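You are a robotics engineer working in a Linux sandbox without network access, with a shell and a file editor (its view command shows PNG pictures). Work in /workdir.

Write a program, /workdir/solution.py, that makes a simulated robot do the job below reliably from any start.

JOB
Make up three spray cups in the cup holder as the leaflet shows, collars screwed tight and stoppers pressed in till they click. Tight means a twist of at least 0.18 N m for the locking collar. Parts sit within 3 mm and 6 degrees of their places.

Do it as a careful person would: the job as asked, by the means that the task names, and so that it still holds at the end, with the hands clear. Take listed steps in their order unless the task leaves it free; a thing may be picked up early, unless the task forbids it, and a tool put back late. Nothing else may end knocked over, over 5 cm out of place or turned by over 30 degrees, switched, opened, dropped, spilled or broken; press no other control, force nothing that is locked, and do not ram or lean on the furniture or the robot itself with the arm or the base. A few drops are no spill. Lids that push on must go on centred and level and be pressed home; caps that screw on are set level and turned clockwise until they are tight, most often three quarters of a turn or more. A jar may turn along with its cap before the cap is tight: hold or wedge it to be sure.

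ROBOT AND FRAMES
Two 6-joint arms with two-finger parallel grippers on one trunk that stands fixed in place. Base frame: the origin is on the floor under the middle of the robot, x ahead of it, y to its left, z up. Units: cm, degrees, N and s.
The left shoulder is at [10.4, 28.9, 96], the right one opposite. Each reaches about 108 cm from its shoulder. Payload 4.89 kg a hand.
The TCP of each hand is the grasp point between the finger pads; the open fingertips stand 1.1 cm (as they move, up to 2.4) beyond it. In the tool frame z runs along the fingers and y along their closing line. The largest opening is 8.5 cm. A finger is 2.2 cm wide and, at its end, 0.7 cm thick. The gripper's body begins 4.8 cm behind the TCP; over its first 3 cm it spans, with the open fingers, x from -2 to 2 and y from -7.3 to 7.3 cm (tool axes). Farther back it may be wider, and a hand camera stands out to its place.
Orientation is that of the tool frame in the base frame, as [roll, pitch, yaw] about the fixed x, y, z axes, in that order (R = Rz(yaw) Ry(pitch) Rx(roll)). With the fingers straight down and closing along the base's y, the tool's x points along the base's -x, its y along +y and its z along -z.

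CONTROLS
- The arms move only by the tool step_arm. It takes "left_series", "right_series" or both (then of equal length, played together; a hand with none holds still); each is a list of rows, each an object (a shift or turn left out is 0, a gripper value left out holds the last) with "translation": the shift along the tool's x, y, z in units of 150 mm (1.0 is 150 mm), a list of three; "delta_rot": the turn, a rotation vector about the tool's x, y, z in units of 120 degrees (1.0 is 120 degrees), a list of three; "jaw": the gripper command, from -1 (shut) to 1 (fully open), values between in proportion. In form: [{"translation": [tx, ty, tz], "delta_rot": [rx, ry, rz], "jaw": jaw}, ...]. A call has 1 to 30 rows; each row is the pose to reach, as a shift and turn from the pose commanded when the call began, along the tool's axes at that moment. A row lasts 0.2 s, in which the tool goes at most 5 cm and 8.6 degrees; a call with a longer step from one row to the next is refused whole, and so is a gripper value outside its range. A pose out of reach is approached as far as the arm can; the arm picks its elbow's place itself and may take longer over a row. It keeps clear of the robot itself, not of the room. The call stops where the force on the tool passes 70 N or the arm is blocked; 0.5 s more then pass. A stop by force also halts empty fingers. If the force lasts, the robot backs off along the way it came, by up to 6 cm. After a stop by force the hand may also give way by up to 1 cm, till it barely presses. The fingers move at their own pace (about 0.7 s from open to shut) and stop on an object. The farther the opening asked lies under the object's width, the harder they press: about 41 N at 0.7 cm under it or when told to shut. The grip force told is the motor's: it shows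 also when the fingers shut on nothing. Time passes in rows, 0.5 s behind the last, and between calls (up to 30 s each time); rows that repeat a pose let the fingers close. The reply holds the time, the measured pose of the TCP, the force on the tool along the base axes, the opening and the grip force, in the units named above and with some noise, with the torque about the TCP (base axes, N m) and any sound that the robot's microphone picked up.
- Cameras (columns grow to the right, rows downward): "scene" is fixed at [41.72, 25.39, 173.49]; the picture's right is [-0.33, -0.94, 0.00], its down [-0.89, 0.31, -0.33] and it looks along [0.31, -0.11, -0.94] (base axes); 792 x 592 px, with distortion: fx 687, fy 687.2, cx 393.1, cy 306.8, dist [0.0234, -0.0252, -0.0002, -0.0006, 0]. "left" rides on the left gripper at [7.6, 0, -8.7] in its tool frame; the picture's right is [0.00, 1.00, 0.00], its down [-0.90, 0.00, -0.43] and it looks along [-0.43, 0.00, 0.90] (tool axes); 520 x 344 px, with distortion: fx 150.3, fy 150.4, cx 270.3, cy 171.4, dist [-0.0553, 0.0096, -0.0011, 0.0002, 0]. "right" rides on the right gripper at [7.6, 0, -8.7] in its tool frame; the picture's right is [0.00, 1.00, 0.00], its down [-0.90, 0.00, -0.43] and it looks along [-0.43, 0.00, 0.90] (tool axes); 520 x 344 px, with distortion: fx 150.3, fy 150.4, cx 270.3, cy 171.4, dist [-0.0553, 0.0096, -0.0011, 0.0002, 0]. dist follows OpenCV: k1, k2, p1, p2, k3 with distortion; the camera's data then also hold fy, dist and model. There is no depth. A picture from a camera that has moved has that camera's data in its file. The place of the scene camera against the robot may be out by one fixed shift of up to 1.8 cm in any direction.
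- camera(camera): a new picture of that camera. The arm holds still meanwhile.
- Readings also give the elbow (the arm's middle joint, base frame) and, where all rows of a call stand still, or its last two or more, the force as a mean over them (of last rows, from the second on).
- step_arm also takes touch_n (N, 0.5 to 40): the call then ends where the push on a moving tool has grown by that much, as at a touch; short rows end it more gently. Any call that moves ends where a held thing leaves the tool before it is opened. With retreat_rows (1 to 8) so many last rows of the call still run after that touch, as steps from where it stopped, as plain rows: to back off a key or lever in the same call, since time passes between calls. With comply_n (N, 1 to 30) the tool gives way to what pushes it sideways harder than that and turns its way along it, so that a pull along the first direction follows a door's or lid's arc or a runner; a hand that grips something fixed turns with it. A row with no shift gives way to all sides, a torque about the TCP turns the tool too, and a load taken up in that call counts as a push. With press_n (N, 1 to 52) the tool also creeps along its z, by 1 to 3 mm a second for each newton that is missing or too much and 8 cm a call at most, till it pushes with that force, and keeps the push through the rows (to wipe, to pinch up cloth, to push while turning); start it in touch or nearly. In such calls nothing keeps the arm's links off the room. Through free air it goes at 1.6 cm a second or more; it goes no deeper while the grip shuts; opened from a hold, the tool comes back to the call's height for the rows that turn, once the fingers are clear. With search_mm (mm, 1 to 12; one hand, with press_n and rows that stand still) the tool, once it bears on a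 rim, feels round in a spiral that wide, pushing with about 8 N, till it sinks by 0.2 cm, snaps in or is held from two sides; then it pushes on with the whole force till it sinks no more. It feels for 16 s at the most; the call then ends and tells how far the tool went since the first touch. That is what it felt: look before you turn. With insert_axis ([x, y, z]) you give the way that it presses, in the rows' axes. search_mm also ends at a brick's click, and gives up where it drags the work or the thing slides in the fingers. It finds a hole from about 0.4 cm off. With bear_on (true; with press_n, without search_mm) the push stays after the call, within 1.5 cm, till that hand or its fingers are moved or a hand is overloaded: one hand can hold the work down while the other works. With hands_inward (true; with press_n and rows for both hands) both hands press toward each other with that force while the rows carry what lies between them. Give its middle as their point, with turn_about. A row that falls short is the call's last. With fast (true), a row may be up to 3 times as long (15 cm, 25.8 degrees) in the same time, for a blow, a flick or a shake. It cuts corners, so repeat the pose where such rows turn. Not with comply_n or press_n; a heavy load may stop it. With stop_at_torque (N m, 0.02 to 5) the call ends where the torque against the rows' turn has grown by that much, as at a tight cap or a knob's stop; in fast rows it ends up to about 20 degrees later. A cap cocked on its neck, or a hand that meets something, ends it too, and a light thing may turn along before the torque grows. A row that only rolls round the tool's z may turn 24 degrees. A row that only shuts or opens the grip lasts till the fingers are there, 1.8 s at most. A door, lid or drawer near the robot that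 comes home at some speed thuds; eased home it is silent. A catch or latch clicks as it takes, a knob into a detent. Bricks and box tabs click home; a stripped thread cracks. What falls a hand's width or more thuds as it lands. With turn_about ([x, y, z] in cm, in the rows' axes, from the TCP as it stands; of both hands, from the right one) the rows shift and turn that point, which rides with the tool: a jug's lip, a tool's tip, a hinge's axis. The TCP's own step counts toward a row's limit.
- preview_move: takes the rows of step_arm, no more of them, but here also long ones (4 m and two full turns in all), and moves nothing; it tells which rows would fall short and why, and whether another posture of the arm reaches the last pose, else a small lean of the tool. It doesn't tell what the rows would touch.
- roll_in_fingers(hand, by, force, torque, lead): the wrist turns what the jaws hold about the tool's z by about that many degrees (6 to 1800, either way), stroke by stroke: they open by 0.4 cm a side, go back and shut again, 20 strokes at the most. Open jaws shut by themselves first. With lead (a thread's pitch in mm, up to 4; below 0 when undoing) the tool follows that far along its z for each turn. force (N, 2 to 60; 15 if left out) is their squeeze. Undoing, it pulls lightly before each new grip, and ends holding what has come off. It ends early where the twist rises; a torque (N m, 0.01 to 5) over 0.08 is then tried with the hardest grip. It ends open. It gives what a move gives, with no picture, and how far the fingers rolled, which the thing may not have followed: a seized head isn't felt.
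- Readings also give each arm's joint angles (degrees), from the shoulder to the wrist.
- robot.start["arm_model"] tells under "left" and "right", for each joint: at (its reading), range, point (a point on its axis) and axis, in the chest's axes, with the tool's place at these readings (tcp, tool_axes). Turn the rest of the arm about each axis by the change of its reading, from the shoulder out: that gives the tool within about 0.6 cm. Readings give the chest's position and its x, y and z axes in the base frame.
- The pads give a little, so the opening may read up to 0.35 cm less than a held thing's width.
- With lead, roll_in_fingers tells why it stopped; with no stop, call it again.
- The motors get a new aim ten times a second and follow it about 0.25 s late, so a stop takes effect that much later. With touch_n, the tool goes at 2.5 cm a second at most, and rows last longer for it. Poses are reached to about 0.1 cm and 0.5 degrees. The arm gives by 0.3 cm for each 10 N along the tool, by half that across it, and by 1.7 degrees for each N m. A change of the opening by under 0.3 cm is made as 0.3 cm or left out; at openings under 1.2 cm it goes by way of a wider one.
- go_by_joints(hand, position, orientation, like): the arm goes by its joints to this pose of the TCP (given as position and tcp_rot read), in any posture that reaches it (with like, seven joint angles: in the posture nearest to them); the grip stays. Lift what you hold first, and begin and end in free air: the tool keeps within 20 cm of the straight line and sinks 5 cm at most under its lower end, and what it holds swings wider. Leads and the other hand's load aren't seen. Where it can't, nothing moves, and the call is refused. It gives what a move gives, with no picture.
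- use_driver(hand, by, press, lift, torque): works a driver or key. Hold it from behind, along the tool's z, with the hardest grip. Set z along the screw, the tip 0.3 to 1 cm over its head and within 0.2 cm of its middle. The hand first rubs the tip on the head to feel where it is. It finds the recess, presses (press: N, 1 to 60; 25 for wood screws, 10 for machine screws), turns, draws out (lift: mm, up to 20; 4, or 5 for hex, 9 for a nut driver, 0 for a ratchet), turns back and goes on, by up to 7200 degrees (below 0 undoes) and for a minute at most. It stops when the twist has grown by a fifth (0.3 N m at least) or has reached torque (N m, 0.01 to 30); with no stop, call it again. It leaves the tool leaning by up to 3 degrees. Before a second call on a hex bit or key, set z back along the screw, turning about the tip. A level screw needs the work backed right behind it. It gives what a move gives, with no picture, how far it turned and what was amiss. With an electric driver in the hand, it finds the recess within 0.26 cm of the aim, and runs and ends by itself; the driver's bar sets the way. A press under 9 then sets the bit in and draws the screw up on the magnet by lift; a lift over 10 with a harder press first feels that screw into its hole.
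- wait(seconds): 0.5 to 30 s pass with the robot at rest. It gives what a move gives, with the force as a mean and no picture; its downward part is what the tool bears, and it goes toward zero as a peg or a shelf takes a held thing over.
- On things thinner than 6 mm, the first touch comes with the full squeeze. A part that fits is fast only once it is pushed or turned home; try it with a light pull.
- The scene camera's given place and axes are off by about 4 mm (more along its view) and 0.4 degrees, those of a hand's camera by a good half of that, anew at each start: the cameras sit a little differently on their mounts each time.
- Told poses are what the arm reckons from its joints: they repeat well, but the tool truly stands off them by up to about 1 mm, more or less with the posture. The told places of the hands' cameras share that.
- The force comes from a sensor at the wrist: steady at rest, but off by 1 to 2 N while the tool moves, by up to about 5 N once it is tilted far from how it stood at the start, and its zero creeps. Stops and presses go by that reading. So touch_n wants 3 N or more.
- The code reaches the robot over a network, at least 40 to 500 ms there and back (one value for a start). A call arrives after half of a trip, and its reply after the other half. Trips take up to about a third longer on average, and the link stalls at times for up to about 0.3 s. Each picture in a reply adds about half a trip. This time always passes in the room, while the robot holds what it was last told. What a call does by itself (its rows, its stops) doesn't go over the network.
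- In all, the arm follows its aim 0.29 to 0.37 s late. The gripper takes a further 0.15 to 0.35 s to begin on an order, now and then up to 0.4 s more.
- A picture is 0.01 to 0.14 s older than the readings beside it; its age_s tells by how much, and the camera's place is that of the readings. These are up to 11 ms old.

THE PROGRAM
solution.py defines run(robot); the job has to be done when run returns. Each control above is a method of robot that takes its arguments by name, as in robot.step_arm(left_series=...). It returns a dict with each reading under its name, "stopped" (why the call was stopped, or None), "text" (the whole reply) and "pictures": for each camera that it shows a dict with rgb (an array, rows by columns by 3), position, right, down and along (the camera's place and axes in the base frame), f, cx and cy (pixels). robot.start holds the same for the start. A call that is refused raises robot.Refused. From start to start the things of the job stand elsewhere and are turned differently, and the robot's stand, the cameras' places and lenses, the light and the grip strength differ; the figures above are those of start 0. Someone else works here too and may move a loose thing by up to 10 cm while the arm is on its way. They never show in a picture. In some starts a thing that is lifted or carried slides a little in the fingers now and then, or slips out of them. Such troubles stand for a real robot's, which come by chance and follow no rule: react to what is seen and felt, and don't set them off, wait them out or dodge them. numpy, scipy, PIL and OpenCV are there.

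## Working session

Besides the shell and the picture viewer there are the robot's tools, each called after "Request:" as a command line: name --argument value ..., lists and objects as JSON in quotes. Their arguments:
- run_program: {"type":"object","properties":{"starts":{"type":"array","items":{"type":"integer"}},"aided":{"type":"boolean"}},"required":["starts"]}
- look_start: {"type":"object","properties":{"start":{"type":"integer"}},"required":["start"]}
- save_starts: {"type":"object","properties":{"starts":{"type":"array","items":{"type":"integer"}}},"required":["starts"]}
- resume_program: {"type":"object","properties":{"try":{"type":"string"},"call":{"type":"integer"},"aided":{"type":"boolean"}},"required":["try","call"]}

Start 0 reads:
clock: 0.0
left_position: [62.74, 47.07, 107.76]
left_tcp_rot: [180.0, 0.0, -180.0]
left_contact_force: [0.0, 0.0, 0.0]
left_moment: [0.0, 0.0, 0.0]
left_opening: 8.51
left_finger_force: 0.0
left_joint angles: [-18.7, 9.0, 0.0, 89.9, 98.8, 90.0, -18.7]
left_elbow: [12.49, 43.49, 138.01]
right_position: [53.39, -17.05, 107.87]
right_tcp_rot: [180.0, 0.0, -180.0]
right_contact_force: [0.0, 0.0, 0.0]
right_moment: [0.0, 0.0, 0.0]
right_opening: 8.51
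right_finger_force: 0.0
right_joint angles: [13.3, 4.3, 0.0, 94.9, 99.2, 90.0, 13.3]
right_elbow: [8.92, -40.59, 138.4]
chest position: [-0.0, 0.02, 95.99]
chest axes: [[1.0, 0.0, 0.0], [0.0, 1.0, 0.0], [0.0, 0.0, 1.0]]
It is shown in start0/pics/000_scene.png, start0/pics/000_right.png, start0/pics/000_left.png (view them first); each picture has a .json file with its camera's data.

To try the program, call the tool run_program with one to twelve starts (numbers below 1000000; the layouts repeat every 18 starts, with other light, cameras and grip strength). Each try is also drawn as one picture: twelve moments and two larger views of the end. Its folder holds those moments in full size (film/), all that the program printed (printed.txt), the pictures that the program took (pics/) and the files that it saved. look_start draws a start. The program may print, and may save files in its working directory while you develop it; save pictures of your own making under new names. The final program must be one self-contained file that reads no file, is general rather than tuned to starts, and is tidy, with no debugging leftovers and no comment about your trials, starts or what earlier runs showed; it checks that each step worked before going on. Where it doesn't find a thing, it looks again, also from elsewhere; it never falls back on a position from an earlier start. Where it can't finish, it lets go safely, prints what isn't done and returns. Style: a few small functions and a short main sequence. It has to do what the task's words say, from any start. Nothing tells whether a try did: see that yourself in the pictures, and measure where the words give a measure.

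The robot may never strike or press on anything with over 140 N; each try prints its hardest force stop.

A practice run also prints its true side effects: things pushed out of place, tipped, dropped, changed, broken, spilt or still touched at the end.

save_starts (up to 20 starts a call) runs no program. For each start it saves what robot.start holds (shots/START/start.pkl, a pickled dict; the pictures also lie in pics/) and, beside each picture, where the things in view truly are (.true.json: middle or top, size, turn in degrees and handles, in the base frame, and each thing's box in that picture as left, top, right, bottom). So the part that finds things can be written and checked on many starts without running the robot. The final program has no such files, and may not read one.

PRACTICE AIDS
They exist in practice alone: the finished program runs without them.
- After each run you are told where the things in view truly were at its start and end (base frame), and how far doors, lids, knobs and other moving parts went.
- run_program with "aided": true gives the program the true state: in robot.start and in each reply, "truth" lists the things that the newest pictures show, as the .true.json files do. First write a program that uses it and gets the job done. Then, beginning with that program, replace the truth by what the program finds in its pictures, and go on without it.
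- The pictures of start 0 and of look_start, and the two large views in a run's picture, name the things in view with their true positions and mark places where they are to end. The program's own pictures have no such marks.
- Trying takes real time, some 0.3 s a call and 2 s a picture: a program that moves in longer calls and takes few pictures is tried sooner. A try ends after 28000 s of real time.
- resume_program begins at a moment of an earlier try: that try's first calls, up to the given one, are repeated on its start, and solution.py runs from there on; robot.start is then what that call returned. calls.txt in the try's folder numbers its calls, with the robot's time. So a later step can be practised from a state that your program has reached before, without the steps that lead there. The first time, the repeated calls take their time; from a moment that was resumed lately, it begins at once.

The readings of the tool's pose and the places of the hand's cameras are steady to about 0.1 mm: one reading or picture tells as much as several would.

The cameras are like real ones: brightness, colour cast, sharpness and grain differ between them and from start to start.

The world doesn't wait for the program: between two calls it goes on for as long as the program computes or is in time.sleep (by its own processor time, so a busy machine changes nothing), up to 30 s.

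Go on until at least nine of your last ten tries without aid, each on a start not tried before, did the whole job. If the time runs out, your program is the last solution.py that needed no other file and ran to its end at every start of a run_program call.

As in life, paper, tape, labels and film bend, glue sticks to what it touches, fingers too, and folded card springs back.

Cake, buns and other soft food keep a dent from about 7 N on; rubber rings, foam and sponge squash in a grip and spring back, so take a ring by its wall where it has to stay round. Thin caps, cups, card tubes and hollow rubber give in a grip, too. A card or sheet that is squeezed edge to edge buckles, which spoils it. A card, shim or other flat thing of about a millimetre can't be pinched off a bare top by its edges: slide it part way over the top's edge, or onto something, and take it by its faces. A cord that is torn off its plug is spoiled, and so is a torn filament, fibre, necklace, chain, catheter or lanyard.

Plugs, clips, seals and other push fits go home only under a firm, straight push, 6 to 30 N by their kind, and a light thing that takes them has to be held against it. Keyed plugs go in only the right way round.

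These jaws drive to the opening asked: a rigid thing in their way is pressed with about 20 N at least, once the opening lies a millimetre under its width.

```bash
cd /workdir; ls -laR . | head -50; for f in start0/pics/*.json; do echo $f; cat $f; echo; done; nproc; free -g; python3 -c "import cv2, scipy, numpy; print(cv2.__version__, scipy.__version__, numpy.__version__)"
```

```text
.:
total 16
drwxr-xr-x  4 agent agent 4096 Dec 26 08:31 .
drwxr-xr-x 22 root  root  4096 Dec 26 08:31 ..
drwxr-xr-x  2 agent agent 4096 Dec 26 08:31 pics
drwxr-xr-x  3 agent agent 4096 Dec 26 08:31 start0

./pics:
total 8
drwxr-xr-x 2 agent agent 4096 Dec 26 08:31 .
drwxr-xr-x 4 agent agent 4096 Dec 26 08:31 ..

./start0:
total 12
drwxr-xr-x 3 agent agent 4096 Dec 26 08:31 .
drwxr-xr-x 4 agent agent 4096 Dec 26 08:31 ..
drwxr-xr-x 2 agent agent 4096 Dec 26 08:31 pics

./start0/pics:
total 1240
drwxr-xr-x 2 agent agent   4096 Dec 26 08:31 .
drwxr-xr-x 3 agent agent   4096 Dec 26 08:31 ..
-rw-r--r-- 1 agent agent    271 Jan  1  1970 000_left.json
-rw-r--r-- 1 agent agent 252528 Jan  1  1970 000_left.png
-rw-r--r-- 1 agent agent    273 Jan  1  1970 000_right.json
-rw-r--r-- 1 agent agent 259592 Jan  1  1970 000_right.png
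-rw-r--r-- 1 agent agent    277 Jan  1  1970 000_scene.json
-rw-r--r-- 1 agent agent 732851 Jan  1  1970 000_scene.png
start0/pics/000_left.json
{"position": [55.15, 47.01, 116.48], "right": [-0.001, 1.0, 0.0002], "down": [0.9034, 0.0008, 0.4289], "along": [0.4289, 0.0007, -0.9034], "f": 150.3, "cx": 270.3, "cy": 171.4, "fy": 150.4, "dist": [-0.0553, 0.0096, -0.0011, 0.0002, 0], "model": "radial", "age_s": 0.046}
start0/pics/000_right.json
{"position": [45.87, -16.97, 116.65], "right": [0.0001, 1.0, 0.0002], "down": [0.9035, -0.0002, 0.4286], "along": [0.4286, 0.0001, -0.9035], "f": 150.3, "cx": 270.3, "cy": 171.4, "fy": 150.4, "dist": [-0.0553, 0.0096, -0.0011, 0.0002, 0], "model": "radial", "age_s": 0.049}
start0/pics/000_scene.json
{"position": [41.72, 25.39, 173.49], "right": [-0.3294, -0.9442, 0.0], "down": [-0.8919, 0.3112, -0.3282], "along": [0.3098, -0.1081, -0.9446], "f": 687.0, "cx": 393.1, "cy": 306.8, "fy": 687.2, "dist": [0.0234, -0.0252, -0.0002, -0.0006, 0], "model": "radial", "age_s": 0.023}
2
               total        used        free      shared  buff/cache   available
Mem:               3           0           3           0           0           3
Swap:              0           0           0
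4.12.0 1.16.1 2.3.5
```

View /workdir/start0/pics/000_scene.png

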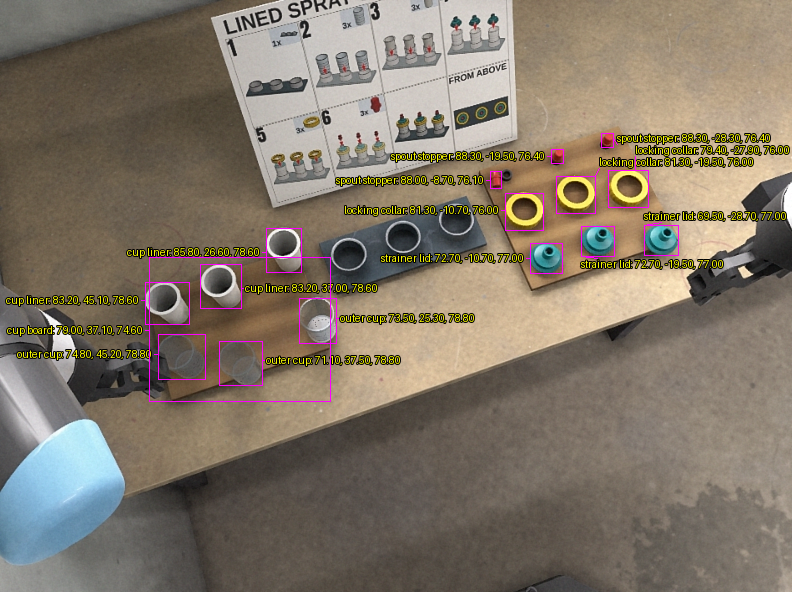

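View /workdir/start0/pics/000_right.png

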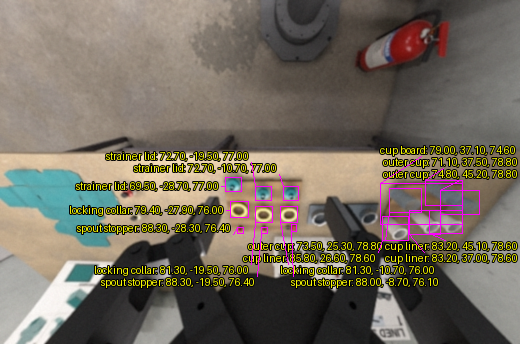

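View /workdir/start0/pics/000_left.png

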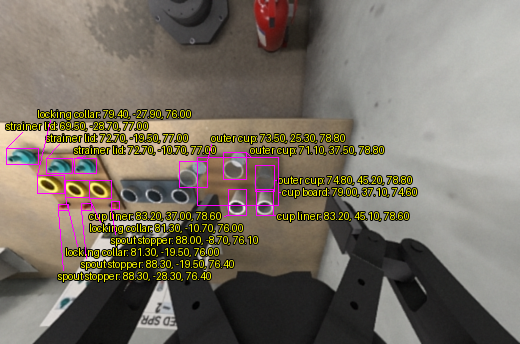

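Request:
save_starts --starts '[0,1,2,3,4,5,6,7,8,9,10,11,12,13,14,15,16,17]'

```text
shots/0: start.pkl, pics/000_scene.true.json, pics/000_right.true.json, pics/000_left.true.json
shots/1: start.pkl, pics/000_scene.true.json, pics/000_right.true.json, pics/000_left.true.json
shots/2: start.pkl, pics/000_scene.true.json, pics/000_right.true.json, pics/000_left.true.json
shots/3: start.pkl, pics/000_scene.true.json, pics/000_right.true.json, pics/000_left.true.json
shots/4: start.pkl, pics/000_scene.true.json, pics/000_right.true.json, pics/000_left.true.json
shots/5: start.pkl, pics/000_scene.true.json, pics/000_right.true.json, pics/000_left.true.json
shots/6: start.pkl, pics/000_scene.true.json, pics/000_right.true.json, pics/000_left.true.json
shots/7: start.pkl, pics/000_scene.true.json, pics/000_right.true.json, pics/000_left.true.json
shots/8: start.pkl, pics/000_scene.true.json, pics/000_right.true.json, pics/000_left.true.json
shots/9: start.pkl, pics/000_scene.true.json, pics/000_right.true.json, pics/000_left.true.json
shots/10: start.pkl, pics/000_scene.true.json, pics/000_right.true.json, pics/000_left.true.json
shots/11: start.pkl, pics/000_scene.true.json, pics/000_right.true.json, pics/000_left.true.json
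shots/12: start.pkl, pics/000_scene.true.json, pics/000_right.true.json, pics/000_left.true.json
shots/13: start.pkl, pics/000_scene.true.json, pics/000_right.true.json, pics/000_left.true.json
shots/14: start.pkl, pics/000_scene.true.json, pics/000_right.true.json, pics/000_left.true.json
shots/15: start.pkl, pics/000_scene.true.json, pics/000_right.true.json, pics/000_left.true.json
shots/16: start.pkl, pics/000_scene.true.json, pics/000_right.true.json, pics/000_left.true.json
shots/17: start.pkl, pics/000_scene.true.json, pics/000_right.true.json, pics/000_left.true.json
```

Request:
look_start --start 1

```text
clock: 0.0
left_position: [62.85, 41.64, 98.46]
left_tcp_rot: [-180.0, 0.0, 180.0]
left_contact_force: [0.0, 0.0, 0.0]
left_moment: [0.0, 0.0, 0.0]
left_opening: 8.53
left_finger_force: 0.0
left_joint angles: [-13.3, 12.2, 0.0, 100.1, 112.3, 90.0, -13.3]
left_elbow: [14.9, 43.41, 137.51]
right_position: [55.64, -6.71, 100.5]
right_tcp_rot: [-180.0, 0.0, 180.0]
right_contact_force: [0.0, 0.0, 0.0]
right_moment: [0.0, 0.0, 0.0]
right_opening: 8.53
right_finger_force: 0.1
right_joint angles: [22.7, 16.5, 0.0, 91.4, 108.0, 90.0, 22.7]
right_elbow: [16.91, -36.7, 136.7]
chest position: [-0.01, -0.01, 95.98]
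chest axes: [[1.0, 0.0, 0.0], [0.0, 1.0, 0.0], [0.0, 0.0, 1.0]]
pictures: runs/002_start1/pics/000_scene.png, runs/002_start1/pics/000_right.png, runs/002_start1/pics/000_left.png
```

```bash
cd /workdir; ls shots/0 shots/0/pics; cat shots/0/pics/000_scene.true.json; echo; python3 -c "
import pickle
s=pickle.load(open('shots/0/start.pkl','rb'))
for k,v in s.items():
    if k=='pictures':
        for c,p in v.items(): print(c,{a:(b if a!='rgb' else b.shape) for a,b in p.items()})
    else: print(k,repr(v))
"
```

```text
shots/0:
pics
start.pkl

shots/0/pics:
000_left.json
000_left.png
000_left.true.json
000_right.json
000_right.png
000_right.true.json
000_scene.json
000_scene.png
000_scene.true.json
{"time_s": 0.0, "things": [{"name": "outer cup", "centre": [74.8, 45.2, 78.8], "size": [5.0, 5.0, 7.2], "yaw": -90.0, "tilt": 0, "foot_top_z": [75.2, 82.4], "box": [158, 334, 205, 379]}, {"name": "cup liner", "centre": [83.2, 45.1, 78.6], "size": [5.0, 5.0, 6.8], "yaw": -90.0, "tilt": 0, "foot_top_z": [75.2, 82.0], "box": [145, 282, 189, 324]}, {"name": "strainer lid", "centre": [72.7, -10.7, 77.0], "size": [5.0, 5.0, 3.6], "yaw": -90.0, "tilt": 0, "foot_top_z": [75.2, 78.8], "box": [530, 243, 562, 273]}, {"name": "outer cup", "centre": [71.1, 37.5, 78.8], "size": [5.0, 5.0, 7.2], "yaw": 26.0, "tilt": 0, "foot_top_z": [75.2, 82.4], "box": [219, 341, 262, 385]}, {"name": "cup liner", "centre": [83.2, 37.0, 78.6], "size": [5.0, 5.0, 6.8], "yaw": -90.0, "tilt": 0, "foot_top_z": [75.2, 82.0], "box": [200, 264, 241, 308]}, {"name": "strainer lid", "centre": [72.7, -19.5, 77.0], "size": [5.0, 5.0, 3.6], "yaw": -90.0, "tilt": 0, "foot_top_z": [75.2, 78.8], "box": [581, 226, 614, 256]}, {"name": "outer cup", "centre": [73.5, 25.3, 78.8], "size": [5.0, 5.0, 7.2], "yaw": 21.0, "tilt":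 0, "foot_top_z": [75.2, 82.4], "box": [299, 298, 336, 343]}, {"name": "cup liner", "centre": [85.8, 26.6, 78.6], "size": [5.0, 5.0, 6.8], "yaw": 65.0, "tilt": 0, "foot_top_z": [75.2, 82.0], "box": [266, 228, 301, 272]}, {"name": "strainer lid", "centre": [69.5, -28.7, 77.0], "size": [5.0, 5.0, 3.6], "yaw": -21.0, "tilt": 0, "foot_top_z": [75.2, 78.8], "box": [644, 225, 678, 255]}, {"name": "locking collar", "centre": [81.3, -10.7, 76.0], "size": [5.8, 5.8, 1.6], "yaw": -90.0, "tilt": 0, "foot_top_z": [75.2, 76.7], "box": [505, 193, 543, 230]}, {"name": "spout stopper", "centre": [88.0, -8.7, 76.1], "size": [1.8, 1.8, 2.5], "yaw": 167.0, "tilt": 99, "foot_top_z": [75.0, 77.2], "box": [490, 171, 501, 188]}, {"name": "locking collar", "centre": [81.3, -19.5, 76.0], "size": [5.8, 5.8, 1.6], "yaw": -90.0, "tilt": 0, "foot_top_z": [75.2, 76.7], "box": [556, 176, 595, 213]}, {"name": "spout stopper", "centre": [88.3, -19.5, 76.4], "size": [1.8, 1.8, 2.5], "yaw": -90.0, "tilt": 0, "foot_top_z": [75.2, 77.7], "box": [551, 149, 563, 163]}, {"name": "locking collar", "centre": [79.4, -27.9, 76.0], "size": [5.8, 5.8, 1.6], "yaw": 180.0, "tilt": 0, "foot_top_z": [75.2, 76.7], "box": [608, 170, 648, 207]}, {"name": "spout stopper", "centre": [88.3, -28.3, 76.4], "size": [1.8, 1.8, 2.5], "yaw": -90.0, "tilt": 0, "foot_top_z": [75.2, 77.7], "box": [601, 133, 613, 147]}, {"name": "cup board", "centre": [79.0, 37.1, 74.6], "size": [24.0, 17.0, 1.2], "yaw": -90.0, "tilt": 0, "foot_top_z": [74.0, 75.2], "box": [149, 257, 330, 401]}]}
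stopped None
text 'clock: 0.0\nleft_position: [62.74, 47.07, 107.76]\nleft_tcp_rot: [180.0, 0.0, -180.0]\nleft_contact_force: [0.0, 0.0, 0.0]\nleft_moment: [0.0, 0.0, 0.0]\nleft_opening: 8.51\nleft_finger_force: 0.0\nleft_joint angles: [-18.7, 9.0, 0.0, 89.9, 98.8, 90.0, -18.7]\nleft_elbow: [12.49, 43.49, 138.01]\nright_position: [53.39, -17.05, 107.87]\nright_tcp_rot: [180.0, 0.0, -180.0]\nright_contact_force: [0.0, 0.0, 0.0]\nright_moment: [0.0, 0.0, 0.0]\nright_opening: 8.51\nright_finger_force: 0.0\nright_joint angles: [13.3, 4.3, 0.0, 94.9, 99.2, 90.0, 13.3]\nright_elbow: [8.92, -40.59, 138.4]\nchest position: [-0.0, 0.02, 95.99]\nchest axes: [[1.0, 0.0, 0.0], [0.0, 1.0, 0.0], [0.0, 0.0, 1.0]]'
clock 0.0
left_position [62.74, 47.07, 107.76]
left_tcp_rot [180.0, 0.0, -180.0]
left_contact_force [0.0, 0.0, 0.0]
left_moment [0.0, 0.0, 0.0]
left_opening 8.51
left_finger_force 0.0
left_joint angles [-18.7, 9.0, 0.0, 89.9, 98.8, 90.0, -18.7]
left_elbow [12.49, 43.49, 138.01]
right_position [53.39, -17.05, 107.87]
right_tcp_rot [180.0, 0.0, -180.0]
right_contact_force [0.0, 0.0, 0.0]
right_moment [0.0, 0.0, 0.0]
right_opening 8.51
right_finger_force 0.0
right_joint angles [13.3, 4.3, 0.0, 94.9, 99.2, 90.0, 13.3]
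right_elbow [8.92, -40.59, 138.4]
chest position [-0.0, 0.02, 95.99]
chest axes [[1.0, 0.0, 0.0], [0.0, 1.0, 0.0], [0.0, 0.0, 1.0]]
scene {'position': array([ 41.72,  25.39, 173.49]), 'right': array([-0.3294, -0.9442,  0.    ]), 'down': array([-0.8919,  0.3112, -0.3282]), 'along': array([ 0.3098, -0.1081, -0.9446]), 'f': 687.0, 'cx': 393.1, 'cy': 306.8, 'fy': 687.2, 'dist': array([ 0.0234, -0.0252, -0.0002, -0.0006,  0.    ]), 'model': 'radial', 'age_s': 0.023, 'rgb': (592, 792, 3)}
right {'position': array([ 45.87, -16.97, 116.65]), 'right': array([1.e-04, 1.e+00, 2.e-04]), 'down': array([ 9.035e-01, -2.000e-04,  4.286e-01]), 'along': array([ 4.286e-01,  1.000e-04, -9.035e-01]), 'f': 150.3, 'cx': 270.3, 'cy': 171.4, 'fy': 150.4, 'dist': array([-0.0553,  0.0096, -0.0011,  0.0002,  0.    ]), 'model': 'radial', 'age_s': 0.049, 'rgb': (344, 520, 3)}
left {'position': array([ 55.15,  47.01, 116.48]), 'right': array([-1.e-03,  1.e+00,  2.e-04]), 'down': array([9.034e-01, 8.000e-04, 4.289e-01]), 'along': array([ 4.289e-01,  7.000e-04, -9.034e-01]), 'f': 150.3, 'cx': 270.3, 'cy': 171.4, 'fy': 150.4, 'dist': array([-0.0553,  0.0096, -0.0011,  0.0002,  0.    ]), 'model': 'radial', 'age_s': 0.046, 'rgb': (344, 520, 3)}
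arm_model {'left': {'at': [-18.71, 8.96, 0.0, 89.86, 98.82, 90.01, -18.67], 'range': [[-170.0, 170.0], [-95.0, 112.0], [0.0, 0.0], [2.0, 164.0], [-66.0, 273.0], [-170.0, 170.0], [-175.0, 175.0]], 'point': [[6.0, 42.0, 0.0], [10.43, 28.93, 0.0], [10.43, 28.93, 0.0], [12.5, 43.46, 41.98], [49.18, 55.89, 35.97], [53.26, 43.86, 35.97], [62.73, 47.07, 25.97]], 'axis': [[0.0, 0.0, -1.0], [-0.3208, 0.9471, 0.0], [0.0, 0.0, 0.0], [-0.3208, 0.9471, 0.0], [0.3208, -0.9471, 0.0], [0.9471, 0.3208, -0.0002], [0.0002, -0.0002, 1.0]], 'slides': [False, False, False, False, False, False, False], 'tcp': [62.72, 47.07, 11.76], 'tool_axes': [[-1.0, -0.0008, 0.0002], [-0.0008, 1.0, 0.0002], [-0.0002, 0.0002, -1.0]]}, 'right': {'at': [13.29, 4.31, 0.0, 94.95, 99.24, 90.01, 13.31], 'range': [[-170.0, 170.0], [-95.0, 112.0], [0.0, 0.0], [2.0, 164.0], [-66.0, 273.0], [-170.0, 170.0], [-175.0, 175.0]], 'point': [[6.0, -42.0, 0.0], [2.83, -28.57, 0.0], [2.83, -28.57, 0.0], [8.95, -40.59, 42.38], [46.6, -31.69, 36.08], [43.68, -19.33, 36.08], [53.41, -17.03, 26.07]], 'axis': [[0.0, 0.0, 1.0], [-0.2299, 0.9732, 0.0], [0.0, 0.0, 0.0], [-0.2299, 0.9732, 0.0], [0.2299, -0.9732, 0.0], [-0.9732, -0.2299, 0.0003], [-0.0002, -0.0002, -1.0]], 'slides': [False, False, False, False, False, False, False], 'tcp': [53.41, -17.04, 11.87], 'tool_axes': [[-1.0, 0.0003, 0.0002], [0.0003, 1.0, -0.0002], [-0.0002, -0.0002, -1.0]]}}
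```

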